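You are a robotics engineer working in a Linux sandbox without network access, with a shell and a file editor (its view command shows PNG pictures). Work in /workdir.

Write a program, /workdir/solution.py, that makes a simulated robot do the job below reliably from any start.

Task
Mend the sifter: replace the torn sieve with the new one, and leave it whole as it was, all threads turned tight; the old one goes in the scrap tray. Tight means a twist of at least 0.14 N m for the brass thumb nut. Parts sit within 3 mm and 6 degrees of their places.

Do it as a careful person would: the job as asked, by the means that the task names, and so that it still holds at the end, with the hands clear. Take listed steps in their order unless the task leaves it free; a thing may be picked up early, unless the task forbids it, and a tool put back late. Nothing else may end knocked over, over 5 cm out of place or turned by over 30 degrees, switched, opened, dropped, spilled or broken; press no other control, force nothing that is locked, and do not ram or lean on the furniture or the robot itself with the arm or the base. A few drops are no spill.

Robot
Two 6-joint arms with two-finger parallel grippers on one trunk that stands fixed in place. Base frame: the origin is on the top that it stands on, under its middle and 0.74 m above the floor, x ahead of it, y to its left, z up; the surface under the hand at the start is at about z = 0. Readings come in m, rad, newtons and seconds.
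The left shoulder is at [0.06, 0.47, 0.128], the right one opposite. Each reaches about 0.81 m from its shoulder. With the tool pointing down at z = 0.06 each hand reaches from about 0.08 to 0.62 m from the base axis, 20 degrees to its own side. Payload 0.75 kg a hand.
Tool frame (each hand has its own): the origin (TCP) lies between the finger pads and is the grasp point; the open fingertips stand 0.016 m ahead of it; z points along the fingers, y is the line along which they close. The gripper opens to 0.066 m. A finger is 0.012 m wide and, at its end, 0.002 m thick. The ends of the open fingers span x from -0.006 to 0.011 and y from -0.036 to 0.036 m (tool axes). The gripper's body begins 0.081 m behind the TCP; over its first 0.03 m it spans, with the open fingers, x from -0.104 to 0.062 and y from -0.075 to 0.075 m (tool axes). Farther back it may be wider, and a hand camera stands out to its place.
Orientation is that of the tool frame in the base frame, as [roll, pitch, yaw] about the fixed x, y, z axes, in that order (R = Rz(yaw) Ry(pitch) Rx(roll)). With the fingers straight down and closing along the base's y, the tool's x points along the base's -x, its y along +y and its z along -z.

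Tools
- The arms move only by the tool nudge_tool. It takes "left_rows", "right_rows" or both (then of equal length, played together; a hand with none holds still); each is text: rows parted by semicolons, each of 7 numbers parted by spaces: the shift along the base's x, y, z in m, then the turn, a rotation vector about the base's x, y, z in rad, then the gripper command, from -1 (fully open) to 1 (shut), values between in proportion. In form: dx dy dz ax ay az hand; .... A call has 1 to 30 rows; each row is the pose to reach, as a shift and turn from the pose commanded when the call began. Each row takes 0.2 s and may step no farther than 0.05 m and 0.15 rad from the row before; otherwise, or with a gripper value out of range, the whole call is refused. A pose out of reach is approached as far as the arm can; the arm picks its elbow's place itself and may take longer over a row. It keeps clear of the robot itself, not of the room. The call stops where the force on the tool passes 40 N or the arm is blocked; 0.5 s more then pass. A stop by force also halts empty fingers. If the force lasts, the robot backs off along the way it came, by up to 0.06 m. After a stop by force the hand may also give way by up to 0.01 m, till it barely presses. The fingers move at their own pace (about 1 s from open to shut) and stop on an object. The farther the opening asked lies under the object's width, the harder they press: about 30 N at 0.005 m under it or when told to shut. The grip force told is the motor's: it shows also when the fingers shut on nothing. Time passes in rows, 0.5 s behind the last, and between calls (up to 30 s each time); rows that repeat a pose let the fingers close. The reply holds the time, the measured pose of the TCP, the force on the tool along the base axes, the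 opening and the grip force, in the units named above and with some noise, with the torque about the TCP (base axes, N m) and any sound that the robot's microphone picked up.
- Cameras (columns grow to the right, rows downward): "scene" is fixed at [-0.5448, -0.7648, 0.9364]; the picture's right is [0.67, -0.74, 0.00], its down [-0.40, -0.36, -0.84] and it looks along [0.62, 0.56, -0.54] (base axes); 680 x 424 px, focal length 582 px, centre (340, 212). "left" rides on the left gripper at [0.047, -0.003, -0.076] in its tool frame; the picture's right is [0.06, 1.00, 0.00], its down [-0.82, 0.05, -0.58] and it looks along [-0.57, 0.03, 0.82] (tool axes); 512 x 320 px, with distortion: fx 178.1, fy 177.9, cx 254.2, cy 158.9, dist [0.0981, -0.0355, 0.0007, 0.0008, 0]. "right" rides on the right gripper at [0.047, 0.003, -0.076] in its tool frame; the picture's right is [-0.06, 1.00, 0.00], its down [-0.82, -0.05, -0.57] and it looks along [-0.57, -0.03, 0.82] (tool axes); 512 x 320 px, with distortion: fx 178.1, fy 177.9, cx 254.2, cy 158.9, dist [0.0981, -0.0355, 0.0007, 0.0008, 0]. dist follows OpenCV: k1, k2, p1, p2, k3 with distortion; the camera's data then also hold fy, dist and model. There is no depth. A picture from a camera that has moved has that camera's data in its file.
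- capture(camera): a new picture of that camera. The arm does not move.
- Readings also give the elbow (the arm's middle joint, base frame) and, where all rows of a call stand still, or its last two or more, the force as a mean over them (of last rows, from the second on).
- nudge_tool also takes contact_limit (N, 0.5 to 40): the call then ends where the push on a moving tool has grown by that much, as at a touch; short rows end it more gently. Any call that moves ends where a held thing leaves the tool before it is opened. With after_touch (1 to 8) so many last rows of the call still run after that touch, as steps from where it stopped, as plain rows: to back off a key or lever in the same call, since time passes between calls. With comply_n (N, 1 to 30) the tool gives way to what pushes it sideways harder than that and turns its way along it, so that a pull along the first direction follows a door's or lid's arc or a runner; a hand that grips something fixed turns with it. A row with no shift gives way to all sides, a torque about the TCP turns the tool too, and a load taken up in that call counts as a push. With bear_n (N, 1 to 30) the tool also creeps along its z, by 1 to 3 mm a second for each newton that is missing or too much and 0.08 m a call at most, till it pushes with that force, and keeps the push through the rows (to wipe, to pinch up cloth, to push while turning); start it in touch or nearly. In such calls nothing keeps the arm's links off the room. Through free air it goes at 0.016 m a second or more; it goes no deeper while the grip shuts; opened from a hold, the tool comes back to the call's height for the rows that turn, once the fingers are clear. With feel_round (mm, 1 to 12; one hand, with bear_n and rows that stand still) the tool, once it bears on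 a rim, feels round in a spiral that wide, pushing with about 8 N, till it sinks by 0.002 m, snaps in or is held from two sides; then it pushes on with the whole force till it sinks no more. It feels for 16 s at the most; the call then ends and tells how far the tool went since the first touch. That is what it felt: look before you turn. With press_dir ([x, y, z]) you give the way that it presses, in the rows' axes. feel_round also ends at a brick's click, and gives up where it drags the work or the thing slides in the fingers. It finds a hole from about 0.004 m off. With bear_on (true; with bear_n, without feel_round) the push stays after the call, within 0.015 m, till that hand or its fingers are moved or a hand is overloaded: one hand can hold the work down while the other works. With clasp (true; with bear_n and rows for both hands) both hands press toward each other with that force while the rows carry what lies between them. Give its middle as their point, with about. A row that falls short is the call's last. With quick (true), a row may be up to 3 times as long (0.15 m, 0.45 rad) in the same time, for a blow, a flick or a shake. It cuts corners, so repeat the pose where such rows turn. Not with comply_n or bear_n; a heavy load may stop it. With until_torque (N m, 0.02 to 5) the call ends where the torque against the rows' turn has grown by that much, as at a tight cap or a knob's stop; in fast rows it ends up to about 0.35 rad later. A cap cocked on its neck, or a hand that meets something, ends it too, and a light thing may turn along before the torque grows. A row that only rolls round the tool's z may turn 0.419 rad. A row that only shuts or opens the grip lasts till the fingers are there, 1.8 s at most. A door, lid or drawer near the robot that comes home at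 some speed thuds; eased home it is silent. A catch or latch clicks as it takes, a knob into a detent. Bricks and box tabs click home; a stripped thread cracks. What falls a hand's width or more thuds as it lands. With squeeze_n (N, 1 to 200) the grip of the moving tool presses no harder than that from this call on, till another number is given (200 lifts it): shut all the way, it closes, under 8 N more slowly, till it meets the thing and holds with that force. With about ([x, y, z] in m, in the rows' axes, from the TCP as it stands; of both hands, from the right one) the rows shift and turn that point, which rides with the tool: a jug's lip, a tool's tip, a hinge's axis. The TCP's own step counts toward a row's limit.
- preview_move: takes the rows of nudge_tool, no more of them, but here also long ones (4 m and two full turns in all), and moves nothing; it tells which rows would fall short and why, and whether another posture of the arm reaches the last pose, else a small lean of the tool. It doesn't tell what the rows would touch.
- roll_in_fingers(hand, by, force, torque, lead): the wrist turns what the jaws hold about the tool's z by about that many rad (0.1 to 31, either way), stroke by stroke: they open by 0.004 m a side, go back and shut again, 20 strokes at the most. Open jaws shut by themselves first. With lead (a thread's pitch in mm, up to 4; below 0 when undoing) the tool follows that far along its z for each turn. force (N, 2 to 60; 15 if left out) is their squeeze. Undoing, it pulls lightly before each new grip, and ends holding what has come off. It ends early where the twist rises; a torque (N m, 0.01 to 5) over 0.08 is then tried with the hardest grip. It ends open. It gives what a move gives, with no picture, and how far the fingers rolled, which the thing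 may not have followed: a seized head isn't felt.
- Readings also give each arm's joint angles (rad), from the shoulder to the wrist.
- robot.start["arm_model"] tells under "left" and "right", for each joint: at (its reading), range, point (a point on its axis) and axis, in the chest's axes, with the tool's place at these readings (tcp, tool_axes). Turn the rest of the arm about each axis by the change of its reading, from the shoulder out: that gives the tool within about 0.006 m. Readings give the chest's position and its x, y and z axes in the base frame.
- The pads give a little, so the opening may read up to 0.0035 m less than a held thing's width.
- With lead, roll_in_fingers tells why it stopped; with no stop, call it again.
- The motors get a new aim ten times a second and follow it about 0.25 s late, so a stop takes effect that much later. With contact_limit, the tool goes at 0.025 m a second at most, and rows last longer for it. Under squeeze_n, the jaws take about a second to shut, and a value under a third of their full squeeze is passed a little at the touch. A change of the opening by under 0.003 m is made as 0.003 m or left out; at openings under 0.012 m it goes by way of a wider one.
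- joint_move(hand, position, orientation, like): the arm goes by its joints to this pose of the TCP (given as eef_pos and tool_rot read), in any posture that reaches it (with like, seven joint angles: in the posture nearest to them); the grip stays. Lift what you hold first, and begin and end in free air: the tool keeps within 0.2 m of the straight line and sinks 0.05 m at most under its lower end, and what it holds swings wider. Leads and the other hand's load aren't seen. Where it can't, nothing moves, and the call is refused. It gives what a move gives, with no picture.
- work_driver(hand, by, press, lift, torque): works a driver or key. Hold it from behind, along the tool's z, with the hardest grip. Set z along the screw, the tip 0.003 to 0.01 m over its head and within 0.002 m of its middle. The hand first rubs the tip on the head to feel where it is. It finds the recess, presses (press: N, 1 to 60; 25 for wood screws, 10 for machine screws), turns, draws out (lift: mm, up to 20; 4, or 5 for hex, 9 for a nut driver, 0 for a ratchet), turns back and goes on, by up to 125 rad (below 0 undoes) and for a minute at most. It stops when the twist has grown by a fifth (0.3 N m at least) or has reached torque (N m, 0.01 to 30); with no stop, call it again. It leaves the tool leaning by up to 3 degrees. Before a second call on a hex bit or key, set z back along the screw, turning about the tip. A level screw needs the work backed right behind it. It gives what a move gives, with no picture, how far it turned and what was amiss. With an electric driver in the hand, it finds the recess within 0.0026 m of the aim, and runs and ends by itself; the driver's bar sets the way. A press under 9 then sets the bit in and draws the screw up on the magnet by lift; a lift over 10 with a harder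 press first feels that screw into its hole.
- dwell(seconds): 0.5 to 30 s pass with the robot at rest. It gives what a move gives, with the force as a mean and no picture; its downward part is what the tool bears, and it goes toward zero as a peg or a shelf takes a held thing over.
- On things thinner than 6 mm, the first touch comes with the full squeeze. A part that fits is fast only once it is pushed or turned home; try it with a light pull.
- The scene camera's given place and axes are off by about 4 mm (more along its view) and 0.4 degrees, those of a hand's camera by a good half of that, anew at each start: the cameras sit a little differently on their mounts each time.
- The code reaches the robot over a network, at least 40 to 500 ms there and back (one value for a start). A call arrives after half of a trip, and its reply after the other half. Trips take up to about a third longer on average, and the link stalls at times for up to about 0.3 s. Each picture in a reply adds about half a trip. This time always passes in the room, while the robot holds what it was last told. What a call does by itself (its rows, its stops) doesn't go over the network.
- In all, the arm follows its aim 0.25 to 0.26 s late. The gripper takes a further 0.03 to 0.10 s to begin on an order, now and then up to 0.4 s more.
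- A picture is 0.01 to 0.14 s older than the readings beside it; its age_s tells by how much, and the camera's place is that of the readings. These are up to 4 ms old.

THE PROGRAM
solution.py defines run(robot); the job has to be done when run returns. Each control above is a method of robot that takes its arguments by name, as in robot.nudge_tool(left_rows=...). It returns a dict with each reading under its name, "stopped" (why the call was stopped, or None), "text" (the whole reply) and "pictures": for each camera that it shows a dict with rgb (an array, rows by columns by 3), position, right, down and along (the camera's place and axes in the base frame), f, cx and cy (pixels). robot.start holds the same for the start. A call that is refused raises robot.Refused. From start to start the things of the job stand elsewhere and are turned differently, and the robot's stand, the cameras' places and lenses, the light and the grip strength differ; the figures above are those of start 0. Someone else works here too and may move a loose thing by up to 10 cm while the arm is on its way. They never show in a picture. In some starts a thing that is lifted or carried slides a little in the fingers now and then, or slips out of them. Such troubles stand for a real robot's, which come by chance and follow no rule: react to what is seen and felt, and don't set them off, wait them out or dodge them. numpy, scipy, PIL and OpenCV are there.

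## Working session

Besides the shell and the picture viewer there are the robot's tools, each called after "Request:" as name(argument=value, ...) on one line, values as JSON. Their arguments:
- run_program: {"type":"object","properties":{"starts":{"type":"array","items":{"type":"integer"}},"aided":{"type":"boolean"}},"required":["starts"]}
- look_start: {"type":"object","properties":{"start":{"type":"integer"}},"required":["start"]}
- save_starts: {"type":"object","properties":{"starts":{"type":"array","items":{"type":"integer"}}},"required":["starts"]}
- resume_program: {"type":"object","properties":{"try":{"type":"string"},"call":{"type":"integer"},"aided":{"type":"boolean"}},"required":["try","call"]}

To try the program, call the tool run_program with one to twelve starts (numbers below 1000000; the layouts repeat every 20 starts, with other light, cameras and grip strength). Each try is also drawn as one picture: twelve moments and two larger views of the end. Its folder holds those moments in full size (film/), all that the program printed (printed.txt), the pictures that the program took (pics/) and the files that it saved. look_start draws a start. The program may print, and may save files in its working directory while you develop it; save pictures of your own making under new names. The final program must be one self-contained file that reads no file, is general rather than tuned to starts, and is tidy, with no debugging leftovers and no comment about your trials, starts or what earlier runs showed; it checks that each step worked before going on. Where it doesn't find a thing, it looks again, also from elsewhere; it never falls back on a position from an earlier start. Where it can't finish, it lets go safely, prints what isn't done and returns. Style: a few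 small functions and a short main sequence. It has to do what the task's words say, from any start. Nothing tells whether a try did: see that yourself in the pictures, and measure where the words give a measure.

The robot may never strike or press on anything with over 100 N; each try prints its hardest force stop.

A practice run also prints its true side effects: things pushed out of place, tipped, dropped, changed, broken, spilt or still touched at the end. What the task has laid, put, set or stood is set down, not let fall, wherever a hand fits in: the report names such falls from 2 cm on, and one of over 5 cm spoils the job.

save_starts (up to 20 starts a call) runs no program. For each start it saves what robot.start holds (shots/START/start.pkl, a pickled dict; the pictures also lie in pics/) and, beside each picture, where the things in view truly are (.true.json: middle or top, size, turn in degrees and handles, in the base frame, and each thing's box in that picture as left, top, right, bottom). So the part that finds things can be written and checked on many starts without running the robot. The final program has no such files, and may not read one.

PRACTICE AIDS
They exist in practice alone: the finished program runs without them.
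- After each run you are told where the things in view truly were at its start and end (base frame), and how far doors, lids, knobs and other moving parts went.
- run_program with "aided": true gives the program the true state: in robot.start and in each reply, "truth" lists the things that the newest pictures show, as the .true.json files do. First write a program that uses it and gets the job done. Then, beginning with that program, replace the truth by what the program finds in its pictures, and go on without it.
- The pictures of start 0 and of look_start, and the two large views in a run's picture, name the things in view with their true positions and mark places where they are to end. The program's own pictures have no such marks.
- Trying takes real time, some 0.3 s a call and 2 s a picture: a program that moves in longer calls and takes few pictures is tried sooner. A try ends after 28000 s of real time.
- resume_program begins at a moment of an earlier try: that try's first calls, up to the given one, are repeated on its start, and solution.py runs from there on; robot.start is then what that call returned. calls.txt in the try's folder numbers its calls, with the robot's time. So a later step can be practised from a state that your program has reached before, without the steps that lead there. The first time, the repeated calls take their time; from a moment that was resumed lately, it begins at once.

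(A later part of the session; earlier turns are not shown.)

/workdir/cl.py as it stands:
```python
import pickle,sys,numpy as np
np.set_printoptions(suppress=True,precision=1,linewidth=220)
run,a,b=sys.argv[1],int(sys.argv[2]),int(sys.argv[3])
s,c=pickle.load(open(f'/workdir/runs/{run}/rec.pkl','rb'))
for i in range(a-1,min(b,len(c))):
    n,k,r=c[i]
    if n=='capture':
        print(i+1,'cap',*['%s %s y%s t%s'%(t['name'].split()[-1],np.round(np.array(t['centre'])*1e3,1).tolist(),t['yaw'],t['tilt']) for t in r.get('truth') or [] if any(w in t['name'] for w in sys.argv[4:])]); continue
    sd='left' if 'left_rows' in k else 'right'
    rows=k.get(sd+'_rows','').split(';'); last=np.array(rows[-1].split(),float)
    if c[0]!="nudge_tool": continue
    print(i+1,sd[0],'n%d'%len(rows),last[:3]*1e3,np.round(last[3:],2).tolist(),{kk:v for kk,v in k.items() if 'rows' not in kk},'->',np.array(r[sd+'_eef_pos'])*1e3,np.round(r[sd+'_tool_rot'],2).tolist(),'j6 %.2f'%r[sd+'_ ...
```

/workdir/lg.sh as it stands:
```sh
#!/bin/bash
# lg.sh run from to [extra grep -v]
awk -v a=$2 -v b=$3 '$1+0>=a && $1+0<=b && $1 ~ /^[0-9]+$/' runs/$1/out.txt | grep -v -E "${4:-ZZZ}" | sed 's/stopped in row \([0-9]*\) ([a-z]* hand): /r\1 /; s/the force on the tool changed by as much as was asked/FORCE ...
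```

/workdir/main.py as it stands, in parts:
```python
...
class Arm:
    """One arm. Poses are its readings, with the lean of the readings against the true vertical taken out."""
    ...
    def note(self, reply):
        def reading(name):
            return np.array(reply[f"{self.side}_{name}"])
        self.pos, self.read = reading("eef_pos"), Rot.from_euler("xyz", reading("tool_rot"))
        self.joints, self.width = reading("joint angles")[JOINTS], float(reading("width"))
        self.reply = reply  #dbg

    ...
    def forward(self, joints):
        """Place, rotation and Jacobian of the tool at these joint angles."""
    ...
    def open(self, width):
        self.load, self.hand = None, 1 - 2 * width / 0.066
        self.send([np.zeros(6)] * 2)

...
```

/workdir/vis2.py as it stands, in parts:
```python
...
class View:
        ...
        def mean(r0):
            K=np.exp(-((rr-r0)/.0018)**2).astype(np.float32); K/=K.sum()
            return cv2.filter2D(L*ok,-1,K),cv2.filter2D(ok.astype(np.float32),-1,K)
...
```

```bash
cd /workdir && sed -i 's/if c\[0\]!="nudge_tool"/if n!="nudge_tool"/' cl.py; python3 cl.py 027_start11 674 704 nut | cut -c1-220; python3 cl.py 027_start43 520 545 nut sweeper| cut -c1-220; python3 cl.py 027_start52 870 895 nut | cut -c1-220
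```

```text
674 cap nut [315.0, -10.0, 133.0] y50.0 t0
675 r n2 [ 1.1  2.6 19.7] [0.05, -0.03, 0.0, -0.27] {} -> [314.7  -3.7 149.2] [3.13, -0.04, 0.53] j6 -2.60 w42.4 [0.0, 0.4, -1.8] 
676 r n2 [-1.  -0.5 -5. ] [-0.01, 0.0, -0.0, -0.27] {} -> [315.6  -3.2 148.3] [3.13, -0.04, 0.53] j6 -2.60 w42.4 [1.6, 3.7, -0.1] 
677 r n2 [ -2.2  -1.5 -14.3] [-0.03, 0.02, -0.0, -0.27] {} -> [313.8  -4.5 148. ] [3.13, -0.03, 0.53] j6 -2.60 w42.4 [1.5, 1.0, 0.6] 
678 r n2 [-0.1  0.3 -3.8] [-0.01, -0.0, -0.0, -0.27] {} -> [313.4  -5.3 143. ] [3.13, -0.03, 0.53] j6 -2.59 w42.4 [-0.6, -1.2, 0.3] 
679 r n2 [0.7 1.7 0. ] [0.01, -0.0, 0.0, -0.27] {} -> [313.7  -5.6 139. ] [3.12, -0.02, 0.53] j6 -2.59 w42.4 [-1.9, -3.3, -0.3] 
680 r n2 [ 0.   1.2 -0. ] [0.01, -0.0, 0.0, -0.27] {} -> [314.   -4.9 138.6] [3.12, -0.02, 0.53] j6 -2.59 w42.4 [-3.6, -5.5, -1.4] 
681 r n2 [0. 0. 0.] [0.0, 0.0, 0.0, 1.0] {'squeeze_n': 16} -> [314.8  -4.1 138.8] [3.12, -0.02, 0.53] j6 -2.59 w25.5 [0.7, -0.5, 4.3] 
682 r n26 [0. 0. 0.] [0.28, 0.04, -5.19, 1.0] {'until_torque': 0.1} -> [313.5  -3.1 138.1] [3.12, 0.02, 1.62] j6 2.60 w25.5 [1.8, 1.7, 3.2] 
683 r n2 [0. 0. 0.] [0.0, 0.0, 0.0, -0.27] {} -> [313.5  -2.7 138.1] [3.12, 0.02, 1.61] j6 2.61 w41.4 [0.2, -0.2, -0.7] 
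684 r n13 [0. 0. 0.] [-0.28, -0.04, 5.2, -0.27] {} -> [311.1  -3.  131.6] [3.12, -0.01, 0.53] j6 -2.58 w41.4 [-2.9, -2.7, -0.5] 
685 cap nut [315.0, -10.0, 132.0] y114.0 t0
686 r n2 [ 3.2 -0.5 25.7] [0.04, -0.02, 0.01, -0.27] {} -> [314.4  -2.3 149.6] [3.13, -0.04, 0.55] j6 -2.61 w41.4 [0.1, 0.1, -2.3] 
687 r n2 [-1.5 -3.8 -9.2] [-0.02, 0.01, -0.02, -0.27] {} -> [315.1  -4.  148.2] [3.13, -0.04, 0.54] j6 -2.60 w41.4 [3.2, 5.9, 0.2] 
688 r n2 [ -1.1  -0.  -14.6] [-0.02, 0.01, -0.0, -0.27] {} -> [313.3  -6.2 143.4] [3.12, -0.02, 0.52] j6 -2.59 w41.4 [-0.7, -2.4, -0.3] 
689 r n2 [1.5 3.8 3.8] [0.01, -0.01, 0.01, -0.27] {} -> [314.5  -4.9 144.3] [3.12, -0.03, 0.52] j6 -2.59 w41.4 [-3.3, -6.3, -1.6] 
690 r n2 [0. 0. 0.] [0.0, 0.0, 0.0, 1.0] {'squeeze_n': 16} -> [314.7  -4.3 144.2] [3.13, -0.03, 0.52] j6 -2.59 w27.4 [-3.4, -7.8, -0.6] 
691 r n26 [0. 0. 0.] [0.31, 0.07, -5.19, 1.0] {'until_torque': 0.1} -> [312.5  -4.  143.7] [-3.1, -0.03, -0.91] j6 -1.14 w27.2 [-0.3, 0.3, -0.4] stopped in row 9 (right hand): the torque grew by the amount
692 r n2 [0. 0. 0.] [0.0, 0.0, 0.0, -0.27] {} -> [312.9  -4.4 143.7] [-3.1, -0.04, -0.91] j6 -1.14 w42.2 [1.8, 1.4, -0.4] 
693 r n4 [0. 0. 0.] [-0.11, -0.02, 1.45, -0.27] {} -> [313.6  -7.1 146.2] [3.1, -0.04, 0.54] j6 -2.59 w42.2 [-2.5, -5.6, -2.1] 
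694 cap nut [315.0, -10.0, 132.0] y42.0 t0
695 r n2 [ 1.7  2.6 -7. ] [0.01, 0.03, 0.0, -0.27] {} -> [315.1  -3.  141.4] [3.13, -0.03, 0.55] j6 -2.62 w42.2 [-0.8, -2.4, 0.4] 
696 r n2 [-1.6 -2.7 13.1] [0.01, -0.01, -0.02, -0.27] {} -> [313.8  -6.5 142.2] [3.12, -0.02, 0.54] j6 -2.60 w42.2 [-0.5, -2.0, -1.2] 
697 r n2 [0.7 2.8 2.1] [0.02, -0.01, -0.0, -0.27] {} -> [315.3  -4.  142.7] [3.13, -0.03, 0.53] j6 -2.60 w42.2 [-0.6, 0.0, -1.0] 
698 r n2 [-1.8 -1.6  5. ] [0.0, -0.0, 0.0, -0.27] {} -> [314.9  -3.7 149.8] [3.14, -0.04, 0.53] j6 -2.60 w42.2 [2.6, 4.5, 1.0] 
699 r n2 [-1.2 -0.9 -0.1] [-0.0, 0.01, -0.0, -0.27] {} -> [314.4  -4.6 150.3] [3.14, -0.04, 0.53] j6 -2.60 w42.2 [3.8, 6.2, 1.3] 
700 r n2 [0. 0. 0.] [0.0, 0.0, 0.0, 1.0] {'squeeze_n': 30} -> [314.   -4.8 150.4] [3.14, -0.04, 0.53] j6 -2.60 w25.8 [2.8, 5.3, -0.1] 
701 r n12 [0. 0. 0.] [0.03, 0.01, -0.7, 1.0] {'until_torque': 0.21000000000000002} -> [313.3  -4.9 150.6] [-3.14, -0.04, 0.08] j6 -2.14 w25.1 [-0.4, 0.6, 0.3] stopped in row 9 (right hand): the torque grew by the amount
702 r n2 [0. 0. 0.] [0.0, 0.0, 0.0, -0.27] {} -> [313.4  -5.1 150.6] [-3.14, -0.05, 0.09] j6 -2.14 w42.0 [-0.4, 0.5, 0.5] 
703 r n6 [0. 0. 0.] [0.12, 0.03, -2.14, -0.27] {} -> [314.1  -7.3 153. ] [-3.08, 0.01, -2.04] j6 -0.01 w42.0 [-1.8, -5.2, -1.3] 
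704 r n2 [0. 0. 0.] [0.0, 0.0, 0.0, -0.52] {} -> [313.6  -6.8 152.9] [-3.08, 0.01, -2.06] j6 0.01 w50.0 [-2.9, -5.7, -1.3] 
520 r n2 [-6.4  0.1  8.7] [0.01, -0.01, 0.01, -0.27] {} -> [315.   -5.4 146.7] [3.08, -0.04, 0.54] j6 -2.58 w42.2 [4.0, 6.1, 1.1] 
521 r n2 [ 4.5 -2.2 -2.8] [-0.0, -0.0, -0.02, -0.27] {} -> [315.3  -5.8 144.4] [3.08, -0.05, 0.53] j6 -2.58 w42.2 [3.5, 6.6, 2.1] 
522 r n2 [ 2.2  0.9 -7.3] [-0.02, 0.01, -0.01, -0.27] {} -> [317.   -7.9 145. ] [3.08, -0.04, 0.52] j6 -2.57 w42.2 [-2.6, -3.8, -1.5] 
523 r n2 [-0.1  1.8 -1.1] [0.0, 0.0, 0.01, -0.27] {} -> [317.7  -6.7 145.3] [3.08, -0.04, 0.51] j6 -2.57 w42.2 [-3.5, -5.1, -0.9] 
524 r n2 [0. 0. 0.] [0.0, 0.0, 0.0, 1.0] {'squeeze_n': 16} -> [317.5  -5.7 144.7] [3.08, -0.04, 0.51] j6 -2.57 w26.4 [-3.9, -5.2, 0.3] 
525 r n26 [0. 0. 0.] [0.39, -0.11, -5.18, 1.0] {'until_torque': 0.1} -> [316.4  -4.  143.6] [3.09, 0.04, 1.61] j6 2.62 w25.4 [1.0, 2.3, 3.6] 
526 r n2 [0. 0. 0.] [0.0, 0.0, 0.0, -0.27] {} -> [317.8  -4.7 143.6] [3.09, 0.04, 1.6] j6 2.62 w42.5 [0.7, -1.0, -1.1] 
527 r n13 [0. 0. 0.] [-0.39, 0.11, 5.21, -0.27] {} -> [319.2  -6.8 138. ] [3.06, -0.03, 0.52] j6 -2.58 w42.5 [-1.3, -1.9, -1.1] 
528 cap sweeper [315.0, -9.0, 104.0] y-91.0 t0 nut [315.0, -10.0, 132.0] y157.0 t0
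529 r n2 [-5.2  1.2 11.9] [0.03, -0.01, 0.01, -0.27] {} -> [317.1  -4.6 147.9] [3.08, -0.05, 0.54] j6 -2.58 w42.5 [3.8, 6.5, 1.8] 
530 r n2 [ -0.2  -1.8 -15. ] [-0.03, 0.02, -0.01, -0.27] {} -> [316.3  -6.3 147.4] [3.08, -0.04, 0.53] j6 -2.58 w42.5 [-0.3, 0.5, 1.4] 
531 r n2 [ 0.9  0.5 -4.3] [-0.01, 0.0, -0.01, -0.27] {} -> [316.1  -6.4 142.9] [3.08, -0.04, 0.53] j6 -2.58 w42.5 [0.6, 1.1, 2.3] 
532 r n2 [2.  0.9 0.1] [0.0, -0.01, 0.0, -0.27] {} -> [316.8  -6.3 139.5] [3.07, -0.04, 0.52] j6 -2.57 w42.5 [-1.3, -2.2, 0.7] 
533 r n2 [0. 0. 0.] [0.0, 0.0, 0.0, 1.0] {'squeeze_n': 16} -> [316.4  -6.  138.4] [3.07, -0.04, 0.52] j6 -2.57 w27.1 [-2.6, -4.2, 0.2] 
534 r n26 [0. 0. 0.] [0.42, -0.15, -5.18, 1.0] {'until_torque': 0.1} -> [316.3  -5.2 138.1] [-3.07, -0.06, -1.44] j6 -0.60 w27.1 [1.4, 3.8, 1.5] stopped in row 12 (right hand): the torque grew by the amoun
535 r n2 [0. 0. 0.] [0.0, 0.0, 0.0, -0.27] {} -> [316.3  -5.3 138.1] [-3.08, -0.06, -1.43] j6 -0.61 w42.0 [0.4, 1.4, 0.7] 
536 r n5 [0. 0. 0.] [-0.17, 0.07, 1.98, -0.27] {} -> [315.6  -7.  140.4] [3.05, -0.03, 0.55] j6 -2.59 w42.0 [-2.3, -2.8, -1.6] 
537 cap sweeper [315.0, -8.0, 104.0] y-98.0 t0 nut [315.0, -10.0, 132.0] y58.0 t0
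538 r n2 [2.  0.4 6.4] [0.03, 0.0, -0.0, -0.27] {} -> [317.5  -3.9 140.1] [3.07, -0.04, 0.55] j6 -2.60 w42.0 [2.1, 5.3, 1.7] 
539 r n2 [-0.4 -1.6  3.3] [0.0, -0.0, -0.0, -0.27] {} -> [317.4  -4.3 140.3] [3.07, -0.04, 0.55] j6 -2.60 w42.0 [2.9, 6.3, 1.0] 
540 r n2 [-0.3 -1.2  3.1] [0.0, -0.0, -0.0, -0.27] {} -> [316.8  -5.5 144.2] [3.08, -0.04, 0.55] j6 -2.60 w42.0 [3.0, 5.1, -1.3] 
541 r n2 [0. 0. 0.] [0.0, 0.0, 0.0, 1.0] {'squeeze_n': 30} -> [316.8  -5.6 144.6] [3.08, -0.04, 0.55] j6 -2.60 w25.2 [3.9, 8.3, 0.1] 
542 r n12 [0. 0. 0.] [0.06, 0.0, -0.7, 1.0] {'until_torque': 0.21000000000000002} -> [317.1  -5.9 144.6] [3.1, -0.06, 0.13] j6 -2.18 w25.4 [-0.5, -1.5, 0.2] stopped in row 9 (right hand): the torque grew by the amount
543 r n2 [0. 0. 0.] [0.0, 0.0, 0.0, -0.27] {} -> [317.   -6.  144.6] [3.1, -0.06, 0.13] j6 -2.18 w42.2 [-0.8, -1.5, 0.3] 
544 r n6 [0. 0. 0.] [0.18, -0.02, -2.17, -0.27] {} -> [318.6  -7.9 139.5] [-3.06, -0.0, -2.04] j6 -0.01 w42.2 [0.1, -0.4, -1.0] 
545 r n2 [0. 0. 0.] [0.0, 0.0, 0.0, -0.52] {} -> [318.2  -6.7 139.9] [-3.06, 0.0, -2.04] j6 -0.01 w50.4 [2.0, 2.5, 0.2] 
870 r n2 [-0.   2.3 -0.1] [0.01, 0.0, 0.0, -0.27] {} -> [315.7  -8.  150. ] [3.13, -0.0, 0.52] j6 -2.59 w41.4 [1.8, 3.0, -0.2] 
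871 r n2 [ 0.1 -2.1  0. ] [-0.01, -0.0, -0.0, -0.27] {} -> [315.7  -8.5 148.5] [3.12, 0.0, 0.52] j6 -2.59 w41.4 [4.0, 6.1, 1.6] 
872 r n2 [0. 0. 0.] [0.0, 0.0, 0.0, 1.0] {'squeeze_n': 16} -> [315.3 -10.1 148.8] [3.12, 0.0, 0.52] j6 -2.59 w26.8 [4.3, 5.5, 1.9] 
873 r n13 [0. 0. 0.] [0.08, 0.1, -5.2, 1.0] {'until_torque': 0.1} -> [314.6  -9.7 149.5] [3.14, 0.01, 1.61] j6 2.60 w25.3 [0.6, 1.5, -0.4] 
874 r n2 [0. 0. 0.] [0.0, 0.0, 0.0, -0.27] {} -> [315.1  -9.4 149.7] [3.14, 0.01, 1.6] j6 2.60 w42.4 [1.6, 2.6, 0.2] 
875 r n13 [0. 0. 0.] [-0.08, -0.1, 5.2, -0.27] {} -> [316.1  -8.7 155.1] [3.13, -0.01, 0.52] j6 -2.59 w42.4 [1.4, 1.7, 1.5] 
876 cap nut [315.0, -10.0, 135.0] y-65.0 t0
877 r n2 [ -1.7  -0.4 -22.1] [-0.03, 0.03, 0.0, -0.27] {} -> [313.6 -10.2 142.4] [3.12, 0.01, 0.52] j6 -2.59 w42.4 [0.7, 1.1, 1.7] 
878 r n2 [2.5 2.4 7.4] [0.01, -0.01, -0.0, -0.27] {} -> [314.   -9.5 143.6] [3.12, 0.02, 0.52] j6 -2.59 w42.4 [-3.2, -6.4, -1.9] 
879 r n2 [ 0.9 -0.6  9.7] [0.03, -0.01, -0.0, -0.27] {} -> [315.   -7.4 143.8] [3.13, 0.0, 0.52] j6 -2.59 w42.4 [3.5, 6.3, 0.4] 
880 r n2 [ 1.1 -0.4  6. ] [0.0, -0.0, -0.0, -0.27] {} -> [314.5  -8.7 146.3] [3.12, 0.01, 0.52] j6 -2.59 w42.4 [-0.4, -1.1, -1.8] 
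881 r n2 [ 2.1  0.3 -0. ] [0.0, -0.01, -0.0, -0.27] {} -> [315.7  -8.3 149. ] [3.13, 0.0, 0.52] j6 -2.59 w42.4 [-0.8, -0.5, -2.0] 
882 r n2 [0. 0. 0.] [0.0, 0.0, 0.0, 1.0] {'squeeze_n': 16} -> [319.5  -7.9 149.4] [3.13, -0.01, 0.52] j6 -2.59 w24.7 [0.6, -1.0, -0.9] 
883 r n13 [0. 0. 0.] [0.12, 0.16, -5.2, 1.0] {'until_torque': 0.1} -> [330.1 -14.5 155.8] [-3.14, -0.02, -0.72] j6 -1.39 w0.0 [1.3, -0.2, 0.0] stopped in row 4 (right hand): the held thing left the tool;
884 r n2 [0. 0. 0.] [0.0, 0.0, 0.0, -0.27] {} -> [330.7 -15.4 156.2] [-3.14, -0.02, -0.72] j6 -1.39 w41.6 [-0.3, -0.7, -0.2] 
885 r n3 [0. 0. 0.] [-0.03, -0.01, 1.21, -0.27] {} -> [329.6 -14.8 156.5] [3.13, -0.0, 0.48] j6 -2.59 w41.8 [-0.8, -1.2, -1.1] 
886 cap nut [315.0, -10.0, 135.0] y-69.0 t0
887 r n2 [-15.3   5.7  -6.2] [-0.0, 0.0, -0.0, -0.27] {} -> [315.9  -7.8 145.4] [3.13, 0.0, 0.5] j6 -2.57 w41.6 [2.4, 4.5, 1.8] 
888 r n2 [-0.4 -2.3  1.6] [-0.01, 0.0, -0.02, -0.27] {} -> [315.4  -9.3 145.6] [3.12, 0.01, 0.49] j6 -2.56 w41.6 [3.0, 5.6, 0.9] 
889 r n2 [0. 0. 0.] [0.0, 0.0, 0.0, 1.0] {'squeeze_n': 16} -> [315.8  -9.8 145.8] [3.12, 0.01, 0.48] j6 -2.56 w26.8 [3.9, 6.2, -0.2] 
890 r n13 [0. 0. 0.] [0.09, 0.01, -5.2, 1.0] {'until_torque': 0.1} -> [314.2  -8.3 146. ] [-3.14, 0.02, 1.57] j6 2.64 w25.8 [3.9, 4.5, -1.6] 
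891 r n2 [0. 0. 0.] [0.0, 0.0, 0.0, -0.27] {} -> [313.4 -10.3 146.3] [-3.14, 0.03, 1.57] j6 2.64 w42.0 [0.8, 1.4, -0.6] 
892 r n13 [0. 0. 0.] [-0.09, -0.01, 5.24, -0.27] {} -> [313.9  -9.9 144.5] [3.12, 0.01, 0.51] j6 -2.59 w42.0 [1.5, 4.0, 0.6] 
893 cap nut [315.0, -10.0, 134.0] y-12.0 t0
894 r n2 [ 4.7 -0.4  1.1] [0.01, -0.0, -0.01, -0.27] {} -> [316.4 -10.5 147. ] [3.13, 0.01, 0.52] j6 -2.60 w42.0 [-1.9, -0.9, -1.2] 
895 r n2 [-1.   0.8 -0. ] [0.0, 0.01, 0.0, -0.27] {} -> [316.6  -9.2 146.9] [3.13, 0.0, 0.52] j6 -2.60 w42.0 [1.5, 3.3, 0.7] 
```

```bash
cd /workdir; ls
```

```text
__pycache__
an1.py
an2.py
an3.py
an4.py
arm.py
build.py
cl.py
crop.py
dev.py
devtail.py
drops.sh
droptail.py
dry.py
ed.py
edit1.py
ev.sh
ev2.sh
exp1.py
fit1.py
kin.py
lg.sh
lib.py
ly.py
main.py
main_014.py
main_016.py
main_017.py
main_020.py
main_022.py
main_023.py
main_024.py
main_025.py
main_026.py
mont.py
mv.py
ortho.py
out.txt
pc.py
pics
pv.py
rp.py
runs
shots
show.py
sl.py
solution.py
start0
t1.py
t10.py
t11.py
t12.py
t13.py
t14.py
t15.py
t16.py
t17.py
t18.py
t19.py
t2.py
t20.py
t21.py
t22.py
t23.py
t24.py
t25.py
t26.py
t27.py
t28.py
t29.py
t3.py
t30.py
t31.py
t32.py
t33.py
t34.py
t4.py
t5.py
t6.py
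t7.py
t8.py
t9.py
tail.txt
tmp
v3.py
vis.py
vis2.py
```

```bash
cd /workdir && cat > tmp/jt.py <<'E'
# joint-level response: cumulative commanded joint change vs measured, per call
import pickle, sys, numpy as np, main
from main import *
np.set_printoptions(precision=1, suppress=True, linewidth=200)
run,a,b=sys.argv[1],int(sys.argv[2]),int(sys.argv[3])
start, calls = pickle.load(open(f'runs/{run}/rec.pkl','rb'))[:2]
class R: pass
r=R(); r.start=start
arm=None; cum=np.zeros(6); q0=None; cz=0
for i in range(a-1,b):
    n,k,rep=calls[i]
    if n!='nudge_tool': continue
    sd='left' if 'left_rows' in k else 'right'
    if arm is None: arm=Arm(r,sd); arm.note(rep); q0=arm.joints.copy(); z0=arm.pos[2]; continue
    last=np.array(k[sd+'_rows'].split(';')[-1].split(),float)[:6]
    if np.linalg.norm(last[3:])<0.3:
        cum+=np.linalg.solve(arm.forward(arm.joints)[2], last); cz+=last[2]
    arm.note(rep)
    print(i+1, 't%.1f'%rep['clock'], 'cmd',cum[:5]*1e3,'meas',(arm.joints-q0)[:5]*1e3,'lead',(cum-(arm.joints-q0))[:5]*1e3,'z cmd %.1f meas %.1f'%(cz*1e3,(arm.pos[2]-z0)*1e3), 'roll' if np.linalg.norm(last[3:])>.3 else '')
print(arm.forward(arm.joints)[2][2])
E
python3 tmp/jt.py 027_start11 660 704
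```

```text
661 t1276.8 cmd [ 0.4  0.2 12.7 -2.2 -1.9] meas [  0.  -8.  28.  -4. -16.] lead [  0.4   8.2 -15.3   1.8  14.1] z cmd -3.9 meas -3.9 
662 t1278.7 cmd [ 0.4  0.2 12.7 -2.2 -1.9] meas [  0. -12.  35.  -2. -19.] lead [  0.4  12.2 -22.3  -0.2  17.1] z cmd -3.9 meas -3.5 
663 t1283.0 cmd [ 0.4  0.2 12.7 -2.2 -1.9] meas [ 4.  6. -5. -7. 12.] lead [ -3.6  -5.8  17.7   4.8 -13.9] z cmd -3.9 meas -1.1 roll
664 t1284.5 cmd [ 0.4  0.2 12.7 -2.2 -1.9] meas [ 4.  6. -5. -9. 19.] lead [ -3.6  -5.8  17.7   6.8 -20.9] z cmd -3.9 meas -1.3 
665 t1288.0 cmd [ 0.4  0.2 12.7 -2.2 -1.9] meas [  4. -17.  44.  -5. -18.] lead [ -3.6  17.2 -31.3   2.8  16.1] z cmd -3.9 meas -4.2 roll
667 t1290.3 cmd [ -1.9  36.2 -30.2  -0.2  17.8] meas [ 0.  4. -3. -2.  7.] lead [ -1.9  32.2 -27.2   1.8  10.8] z cmd -10.0 meas -0.4 
668 t1291.6 cmd [-1.  35.3 -7.2 -3.   6.3] meas [ 0.  4.  9. -2. -7.] lead [ -1.   31.3 -16.2  -1.   13.3] z cmd -16.5 meas -4.6 
669 t1292.9 cmd [-1.1 35.3 -7.2 -2.3 15.6] meas [ 0.  4.  9. -2.  0.] lead [ -1.1  31.3 -16.2  -0.3  15.6] z cmd -16.5 meas -4.7 
670 t1294.9 cmd [-1.1 35.3 -7.2 -2.3 15.6] meas [ 0.  4. 11. -2.  1.] lead [ -1.1  31.3 -18.2  -0.3  14.6] z cmd -16.5 meas -5.0 
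671 t1301.9 cmd [-1.1 35.3 -7.2 -2.3 15.6] meas [  2.  28. -28.  -5.  36.] lead [ -3.1   7.3  20.8   2.7 -20.4] z cmd -16.5 meas -6.4 roll
672 t1303.4 cmd [-1.1 35.3 -7.2 -2.3 15.6] meas [  2.  28. -24.  -7.  36.] lead [ -3.1   7.3  16.8   4.7 -20.4] z cmd -16.5 meas -7.2 
673 t1307.1 cmd [-1.1 35.3 -7.2 -2.3 15.6] meas [ 0. 18. 18. -2.  3.] lead [ -1.1  17.3 -25.2  -0.3  12.6] z cmd -16.5 meas -14.7 roll
675 t1309.2 cmd [-0.  -1.5 -8.2 -3.8  1.5] meas [ 0. -3.  7. -4. -4.] lead [ -0.    1.5 -15.2   0.2   5.5] z cmd 3.2 meas -0.2 
676 t1310.5 cmd [ 1.   0.9  4.1 -3.1 -5.2] meas [  0.  -7.  16.  -5. -14.] lead [  1.    7.9 -11.9   1.9   8.8] z cmd -1.8 meas -1.1 
677 t1311.9 cmd [ 2.1 26.2  6.7  0.   6.9] meas [ 0. -7. 16.  0. -6.] lead [ 2.1 33.2 -9.3  0.  12.9] z cmd -16.1 meas -1.4 
678 t1313.2 cmd [ 4.  31.5 10.  -3.7  3.1] meas [  0.  -5.  30.   0. -12.] lead [  4.   36.5 -20.   -3.7  15.1] z cmd -19.9 meas -6.4 
679 t1314.7 cmd [ 4.  31.5 10.  -2.6 -6. ] meas [  0.   2.  30.  -2. -12.] lead [  4.   29.5 -20.   -0.6   6. ] z cmd -19.9 meas -10.4 
680 t1316.0 cmd [  4.   31.5  10.1   0.2 -11.1] meas [  0.   6.  25.  -2. -11.] lead [  4.   25.5 -14.9   2.2  -0.1] z cmd -19.9 meas -10.8 
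681 t1318.2 cmd [  4.   31.5  10.1   0.2 -11.1] meas [ -2.   6.  25.  -2. -16.] lead [  6.   25.5 -14.9   2.2   4.9] z cmd -19.9 meas -10.6 
682 t1325.1 cmd [  4.   31.5  10.1   0.2 -11.1] meas [  4.  28. -14.  -5.  19.] lead [ -0.    3.5  24.1   5.2 -30.1] z cmd -19.9 meas -11.3 roll
683 t1326.6 cmd [  4.   31.5  10.1   0.2 -11.1] meas [  4.  28. -14.  -4.  17.] lead [ -0.    3.5  24.1   4.2 -28.1] z cmd -19.9 meas -11.3 
684 t1330.2 cmd [  4.   31.5  10.1   0.2 -11.1] meas [  7.  14.  34.  -2. -21.] lead [ -3.   17.5 -23.9   2.2   9.9] z cmd -19.9 meas -17.8 roll
686 t1332.4 cmd [ -1.4  -5.4 -10.6  -0.7   3.1] meas [ 2. -1.  0. -2. -4.] lead [ -3.4  -4.4 -10.6   1.3   7.1] z cmd 5.8 meas 0.2 
687 t1333.8 cmd [-1.8 -3.4 16.3 -1.9 -0.7] meas [ 0. -5. 11. -5. -6.] lead [-1.8  1.6  5.3  3.1  5.3] z cmd -3.4 meas -1.2 
688 t1335.1 cmd [-0.7 18.5 26.   0.1 -4.7] meas [-2. -5. 28.  0. -7.] lead [ 1.3 23.5 -2.   0.1  2.3] z cmd -18.0 meas -6.0 
689 t1336.5 cmd [ 0.8 22.4  6.8 -1.6 -6.5] meas [-2. -1. 20. -4. -7.] lead [  2.8  23.4 -13.2   2.4   0.5] z cmd -14.2 meas -5.1 
690 t1338.5 cmd [ 0.8 22.4  6.8 -1.6 -6.5] meas [-2.  4. 11.  0. -4.] lead [ 2.8 18.4 -4.2 -1.6 -2.5] z cmd -14.2 meas -5.2 
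691 t1342.0 cmd [ 0.8 22.4  6.8 -1.6 -6.5] meas [ 11. -10.  37. -23. -23.] lead [-10.2  32.4 -30.2  21.4  16.5] z cmd -14.2 meas -5.7 roll
692 t1343.6 cmd [ 0.8 22.4  6.8 -1.6 -6.5] meas [ 11. -10.  37. -25. -23.] lead [-10.2  32.4 -30.2  23.4  16.5] z cmd -14.2 meas -5.7 
693 t1345.3 cmd [ 0.8 22.4  6.8 -1.6 -6.5] meas [  9.  -5.  20. -32.   3.] lead [ -8.2  27.4 -13.2  30.4  -9.5] z cmd -14.2 meas -3.2 roll
695 t1347.5 cmd [-11.1  36.6   4.1  28.5 -18.7] meas [ -2.   4.  20.   0. -18.] lead [ -9.1  32.6 -15.9  28.5  -0.7] z cmd -21.2 meas -8.0 
696 t1348.9 cmd [-9.5 10.5  6.5 25.1 -7. ] meas [-2.  6. 16. -4.  3.] lead [ -7.5   4.5  -9.5  29.1 -10. ] z cmd -8.1 meas -7.2 
697 t1350.2 cmd [ -8.5   4.8   9.5  25.7 -24.1] meas [-2.  4. 14. -4. -9.] lead [ -6.5   0.8  -4.5  29.7 -15.1] z cmd -6.0 meas -6.7 
698 t1351.7 cmd [ -6.6 -10.5  19.7  24.8 -23.4] meas [ -2. -10.  16.  -2. -12.] lead [ -4.6  -0.5   3.7  26.8 -11.4] z cmd -1.0 meas 0.4 
699 t1353.0 cmd [ -6.6 -10.5  19.7  28.  -16.8] meas [ -2. -14.  21.  -2. -12.] lead [-4.6  3.5 -1.3 30.  -4.8] z cmd -1.0 meas 0.9 
700 t1354.6 cmd [ -6.6 -10.5  19.7  28.  -16.8] meas [ -2. -14.  21.   0. -11.] lead [-4.6  3.5 -1.3 28.  -5.8] z cmd -1.0 meas 1.0 
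701 t1358.9 cmd [ -6.6 -10.5  19.7  28.  -16.8] meas [  4. -14.  21. -11.  -9.] lead [-10.6   3.5  -1.3  39.   -7.8] z cmd -1.0 meas 1.2 roll
702 t1360.4 cmd [ -6.6 -10.5  19.7  28.  -16.8] meas [  4. -14.  21. -12.  -7.] lead [-10.6   3.5  -1.3  40.   -9.8] z cmd -1.0 meas 1.2 
703 t1362.5 cmd [ -6.6 -10.5  19.7  28.  -16.8] meas [  9.  -3.  -7. -35.  28.] lead [-15.6  -7.5  26.7  63.  -44.8] z cmd -1.0 meas 3.6 roll
704 t1363.9 cmd [ -6.6 -10.5  19.7  28.  -16.8] meas [ 12.  -1.  -8. -39.  29.] lead [-18.6  -9.5  27.7  67.  -45.8] z cmd -1.0 meas 3.5 
[ 0.  -0.5 -0.3 -0.  -0.   0. ]
```

```bash
cd /workdir && ./lg.sh 027_start44 310 366 | cut -c1-190; python3 cl.py 027_start44 330 345 nut | cut -c1-250
```

```text
310 513 T new [315, 40, 84] 11.0 0 sweeper [315, 42, 104] -91.0 0 nut [60, 235, 7] 24.0 0 torn [324, -179, 24] -90.0 0
310 513 held thumb nut q 0.82 [3.03 -0.19 5.35] [-0.48 -0.26 0. ] w 0.0253
312 517 T new [315, 40, 84] 11.0 0 sweeper [315, 42, 104] -91.0 0 nut [63, 237, 185] 24.0 0 torn [324, -179, 24] -90.0 0
312 517 held thumb nut q 0.92 [2.44 -0.1 6.2 ] [0.24 0.01 -0.8 ] w 0.0253
313 520 SOUND heard: thud
313 520 DROP thumb nut 0.392
314 522 SLIPPED thumb nut [290.8 53.1 181. ]
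318 528 T new [315, 40, 84] 11.0 0 sweeper [315, 42, 104] -91.0 0 nut [209, 120, 7] 25.0 0 torn [324, -179, 24] -90.0 0
318 528 glimpse thumb nut s 1.23 [204.96 116.55 9.99] 0
321 536 T new [315, 40, 84] 11.0 0 sweeper [315, 42, 104] -91.0 0 nut [209, 120, 7] 25.0 0 torn [324, -179, 24] -90.0 0
321 536 glimpse thumb nut s 1.48 [206.96 120.55 9.99] 0
321 536 measure thumb nut q 0.98 [207.55 119.93 9.85] [0.02 0.01 0. ]
323 539 T new [315, 40, 84] 11.0 0 sweeper [315, 42, 104] -91.0 0 nut [209, 120, 7] 25.0 0 torn [324, -179, 24] -90.0 0
323 539 glimpse thumb nut s 1.60 [207.55 119.93 9.99] 0
323 539 measure thumb nut q 0.95 [207.6 120.98 10.77] [-0.01 -0.01 -0. ]
325 541 T new [315, 40, 84] 11.0 0 sweeper [315, 42, 104] -91.0 0 nut [209, 120, 7] 25.0 0 torn [324, -179, 24] -90.0 0
325 541 measure thumb nut q 0.98 [207.6 121.03 10.7 ] [-0.03 -0.02 -0. ]
325 541 collar 0.019
327 543 T new [315, 40, 84] 11.0 0 sweeper [315, 42, 104] -91.0 0 nut [209, 120, 7] 25.0 0 torn [324, -179, 24] -90.0 0
327 543 measure thumb nut q 0.92 [206.84 121.96 11.91] [-0.06 -0.04 -0. ]
327 543 collar 0.000
329 544 T new [315, 40, 84] 11.0 0 sweeper [315, 42, 104] -91.0 0 nut [209, 120, 7] 25.0 0 torn [324, -179, 24] -90.0 0
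329 544 measure thumb nut q 0.84 [206.22 122.85 12.97] [-0.1 -0.05 -0. ]
329 544 collar 0.000
330 544 chose 0.40 clear -3.6 [205.06 120.08 19.97] z [0. -0. -1.] x [0.39 0.92 0. ] 0.042
330 544 pick thumb nut left [205.06 120.08 19.97]
335 552 stopped: r2 the force on the tool passed its limit at 41 N (the readings are from after the stop) (meas) [208.8 117.6 27.6] [-1.3, 0.2, 1.2]
341 559 trimmed [-0.94 0.58 -9.83]
342 562 SLIPPED thumb nut [205.1 119.8 30. ]
346 568 T new [315, 40, 84] 11.0 0 sweeper [315, 42, 104] -90.0 0 nut [209, 120, 7] 25.0 0 torn [324, -179, 24] -90.0 0
346 568 glimpse thumb nut s 1.52 [207.66 121.32 9.99] 0
346 568 measure thumb nut q 0.93 [207.96 121.24 10.35] [-0.02 -0.01 -0. ]
348 569 T new [315, 40, 84] 11.0 0 sweeper [315, 42, 104] -90.0 0 nut [209, 120, 7] 25.0 0 torn [324, -179, 24] -90.0 0
348 569 measure thumb nut q 0.96 [208. 121.22 10.4 ] [-0.05 -0.02 -0. ]
348 569 collar 0.010
350 571 T new [315, 40, 84] 11.0 0 sweeper [315, 42, 104] -90.0 0 nut [209, 120, 7] 25.0 0 torn [324, -179, 24] -90.0 0
350 571 measure thumb nut q 0.93 [206.97 121.69 11.99] [-0.07 -0.02 -0. ]
350 571 collar 0.000
352 573 T new [315, 40, 84] 11.0 0 sweeper [315, 42, 104] -90.0 0 nut [209, 120, 7] 25.0 0 torn [324, -179, 24] -90.0 0
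352 573 measure thumb nut q 0.91 [205.99 121.7 12.54] [-0.1 -0.03 -0. ]
352 573 collar 0.000
353 573 chose 0.40 clear -4.0 [204.82 118.93 19.54] z [0. -0. -1.] x [0.39 0.92 0. ] 0.042
353 573 pick thumb nut left [204.82 118.93 19.54]
357 580 stopped: r2 the force on the tool passed its limit at 48 N (the readings are from after the stop) (meas) [209.1 116.3 27.2] [-1.0, -0.9, 1.8]
364 588 trimmed [-1.68 1.53 -10.46]
365 591 SLIPPED thumb nut [206.1 117.4 30.4]
331 l n5 [ -2.3 -60.7 -15. ] [0.02, -0.0, -0.41, -0.52] {} -> [207.6 123.8  33.2] [-3.13, -0.0, 1.18] j6 -0.80 w49.5 [-1.4, 2.9, 0.6] 
332 l n3 [ -3.8  -0.7 -14.9] [-0.0, -0.0, -0.0, -0.52] {} -> [208.5 118.5  27.8] [3.13, 0.01, 1.18] j6 -0.79 w49.5 [-0.6, 4.5, 10.4] 
333 l n2 [-3.4  1.6 -7.8] [0.01, 0.01, -0.01, -0.52] {} -> [208.8 117.7  27.5] [3.13, 0.01, 1.18] j6 -0.79 w49.5 [-2.9, 8.5, 21.2] 
334 l n2 [-4.5  2.1 -7.5] [0.02, 0.02, -0.01, -0.52] {} -> [209.  117.7  27.3] [3.13, 0.01, 1.18] j6 -0.79 w49.5 [-2.4, 12.8, 31.0] 
335 l n2 [-3.9  2.4 -7.3] [0.02, 0.01, -0.01, -0.52] {} -> [208.8 117.6  27.6] [3.13, 0.01, 1.18] j6 -0.79 w49.5 [-1.3, 0.2, 1.2] stopped in row 2 (left hand): the force on the tool passed i
336 l n2 [ -5.5   2.9 -11.3] [0.03, 0.02, -0.01, -0.52] {} -> [209.1 117.5  27.5] [3.12, 0.01, 1.18] j6 -0.79 w49.5 [-2.7, 7.1, 14.0] 
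337 l n2 [-3.7  2.3 -0.1] [0.01, 0.02, 0.01, -0.52] {} -> [208.4 117.7  28. ] [3.14, 0.01, 1.18] j6 -0.79 w49.5 [0.5, 3.2, 13.8] 
338 l n2 [-2.7  1.9 -0. ] [0.01, 0.01, 0.01, -0.52] {} -> [207.6 118.3  28.6] [-3.14, 0.01, 1.18] j6 -0.81 w49.5 [2.4, 0.6, 12.5] 
339 l n2 [-2.   1.4  0. ] [0.01, 0.01, 0.0, -0.52] {} -> [207.  118.9  29.1] [-3.13, 0.01, 1.18] j6 -0.81 w49.5 [4.7, -2.5, 12.0] 
340 l n2 [-1.6  0.9  0. ] [0.0, 0.01, 0.0, -0.52] {} -> [206.5 118.6  29.4] [-3.13, 0.01, 1.18] j6 -0.81 w49.5 [5.0, -2.9, 12.5] 
341 l n2 [-1.1  1.2  0. ] [0.01, 0.01, 0.0, -0.52] {} -> [206.  119.5  29.8] [-3.12, 0.01, 1.18] j6 -0.81 w49.5 [4.6, -4.9, 13.8] 
342 l n2 [0. 0. 0.] [0.0, 0.0, 0.0, 1.0] {'squeeze_n': 20} -> [205.1 119.8  30. ] [-3.12, 0.01, 1.18] j6 -0.81 w0.0 [5.0, -2.8, 12.4] 
343 l n2 [0. 0. 0.] [0.0, 0.0, 0.0, -0.52] {} -> [204.9 120.   30.1] [-3.12, 0.01, 1.18] j6 -0.81 w49.8 [-0.6, 1.4, -0.5] 
344 l n4 [ 1.  -2.3 35.1] [-0.01, -0.01, -0.0, -0.52] {} -> [194.  130.5  44.5] [-3.12, 0.0, 1.18] j6 -0.79 w49.8 [0.4, -0.6, -3.4] 
345 l n5 [12.7 -7.  -5.2] [0.02, -0.02, 0.39, -0.52] {'contact_limit': 20} -> [205.5 120.5  45.9] [3.13, -0.01, 1.57] j6 -0.39 w49.8 [-1.0, 2.9, 0.3] 
```

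```bash
cd /workdir && ./lg.sh 027_start40 236 310 | cut -c1-170 | awk '!/ T /||NR<8'; cat pc.py | head -20
```

```text
236 399 T new [239, 304, 195] 138.0 0 sweeper [92, 147, 34] -89.0 0 nut [63, 247, 7] -21.0 0 torn [323, -130, 24] -91.0 0
236 399 held new sieve q 0.91 [1.5 -0. -3.03] [0.82 0.1 -0.01] w 0.0274
237 402 DROP new sieve 0.403
238 404 SLIPPED new sieve [236.9 82.8 205.4]
242 410 T new [121, 161, 24] -3.0 146 sweeper [82, 155, 34] -78.0 0 nut [63, 247, 7] -21.0 0 torn [323, -130, 24] -91.0 0
242 410 glimpse new sieve s 0.74 [130.8 162.68 40.22] 0
245 417 T new [121, 161, 24] -3.0 146 sweeper [82, 155, 34] -78.0 0 nut [63, 247, 7] -21.0 0 torn [323, -130, 24] -91.0 0
245 417 glimpse new sieve s 0.52 [126.8 156.68 40.22] 0
245 417 measure new sieve q 0.36 [121.37 151.33 35.56] [-0.02 0.14 0. ]
245 417 leaning new sieve q 0.50 [129.96 158.34 40.84] [-2.69 14.86 0.07]
248 424 glimpse new sieve s 0.00 [136.8 158.68 40.22] 0
250 427 glimpse new sieve s 0.59 [128.8 158.68 40.22] 0
253 434 glimpse new sieve s 0.50 [126.8 158.68 40.22] 0
253 434 measure new sieve q 0.36 [121.13 158.42 44.75] [0.03 -0.08 -0. ]
253 434 leaning new sieve q 0.51 [129.36 158.98 41.99] [-3.03 14.32 0.13]
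256 442 glimpse new sieve s 0.00 [-40. -140. 40.22] 0
258 445 glimpse new sieve s 0.57 [132.25 155.75 40.22] 0
261 454 glimpse new sieve s 0.47 [128.25 155.75 40.22] 0
261 454 measure new sieve q 0.35 [128.61 154.17 26.61] [-0.09 0.18 0. ]
261 454 leaning new sieve q 0.49 [128.57 160.98 48.54] [-5.42 13.96 0.44]
264 463 glimpse new sieve s 0.00 [-40. -140. 40.22] 0
266 466 glimpse new sieve s 0.61 [129. 155.75 40.22] 0
269 475 glimpse new sieve s 0.49 [127. 155.75 40.22] 0
269 475 measure new sieve q 0.35 [121.21 152.77 38.98] [-0.1 0.13 0. ]
269 475 leaning new sieve q 0.49 [130.11 159.82 44.94] [-4.45 15.03 0.3 ]
272 482 glimpse new sieve s 0.73 [130.8 162.68 40.22] 0
275 489 glimpse new sieve s 0.49 [128.8 156.68 40.22] 0
275 489 measure new sieve q 0.33 [129.33 151.76 24.33] [-0.04 0.14 0. ]
275 489 leaning new sieve q 0.48 [130.1 159.7 43.46] [-4.56 14.2 0.33]
278 496 glimpse new sieve s -0.00 [240.8 52.68 40.22] 0
280 498 glimpse new sieve s 0.59 [128.8 158.68 40.22] 0
283 506 glimpse new sieve s 0.49 [126.8 158.68 40.22] 0
283 506 measure new sieve q 0.36 [125.06 154.09 39.62] [0.16 0.16 -0. ]
283 506 leaning new sieve q 0.47 [129.89 158.88 43.28] [-3.55 14.21 0.2 ]
286 514 glimpse new sieve s 0.00 [-40. -140. 40.22] 0
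288 517 glimpse new sieve s 0.58 [132.25 155.75 40.22] 0
291 526 glimpse new sieve s 0.47 [128.25 153.75 40.22] 0
291 526 measure new sieve q 0.38 [129.17 155.64 33.49] [-0.05 0.1 0. ]
291 526 leaning new sieve q 0.49 [130.11 160.08 47.35] [-4.25 16.14 0.25]
294 534 glimpse new sieve s -0.00 [-40. -140. 40.22] 0
296 538 glimpse new sieve s 0.62 [129. 155.75 40.22] 0
299 547 glimpse new sieve s 0.49 [127. 157.75 40.22] 0
299 547 measure new sieve q 0.34 [120.82 159.13 46.26] [-0.09 -0.07 -0. ]
299 547 leaning new sieve q 0.50 [129.72 159.41 44.7 ] [-3.7 15.05 0.2 ]
# pc.py RUN cols scale call.. : montage of the pictures of these capture calls
import pickle,sys,cv2,numpy as np,mont
s,c=pickle.load(open(f'/workdir/runs/{sys.argv[1]}/rec.pkl','rb')); ims=[]
for i in sys.argv[4:]:
    p=list(c[int(i)-1][2]['pictures'].values())[0]
    im=np.ascontiguousarray((255*(np.asarray(p['rgb'])[...,::-1]/255)**.8).astype(np.uint8)); cv2.putText(im,i,(2,im.shape[0]-6),0,0.5,(0,255,0),1); ims.append(im)
mont.montage(ims,int(sys.argv[2]),'/workdir/tmp/a.png',float(sys.argv[3]))
```

```bash
cd /workdir && cat > tmp/fz.py <<'E'
import pickle, glob, re, numpy as np
np.set_printoptions(precision=1, suppress=True, linewidth=200)
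F=[]; big=[]
for d in sorted(glob.glob('runs/02[567]_*')):
    start, calls = pickle.load(open(d+'/rec.pkl','rb'))[:2]
    for i,c in enumerate(calls):
        if c[0]=='nudge_tool' and len(c[1])==1 and isinstance(c[2],dict):
            sd='left' if 'left_rows' in c[1] else 'right'
            f=c[2][sd+'_wrist_force'][2]; F.append(f)
            if f>11 and '44' not in d: big.append((d[5:],i+1,f))
print(len(F), np.percentile(F,[0,1,50,99,99.9,100])); print(big)
Z=[]
for d in sorted(glob.glob('runs/02[567]_*')):
    if '44' in d: continue
    L=open(d+'/out.txt').read().split('\n'); L=[l for l in L if 'trimmed' in l or 'screw' in l or 'undo' in l or 'held' in l or 'pick ' in l]
    for a,b in zip(L,L[1:]):
        if 'trimmed' in a and ('screw' in b or 'undo' in b): Z.append(float(re.findall(r'-?\d+\.?\d*',a.split('trimmed')[1])[2]))
Z=np.array(Z); print(len(Z), np.percentile(Z,[0,1,5,25,50,75,95,99,100]), (abs(Z)>3).mean(), (abs(Z)>2.5).mean())
E
python3 tmp/fz.py
```

```text
11189 [-7.  -3.5 -0.1  7.3 28.8 37.7]
[('025_start20', 260, 15.9)]
622 [-6.  -4.1 -2.2 -0.8  0.1  0.9  2.4  4.   5.8] 0.05466237942122187 0.09003215434083602
```

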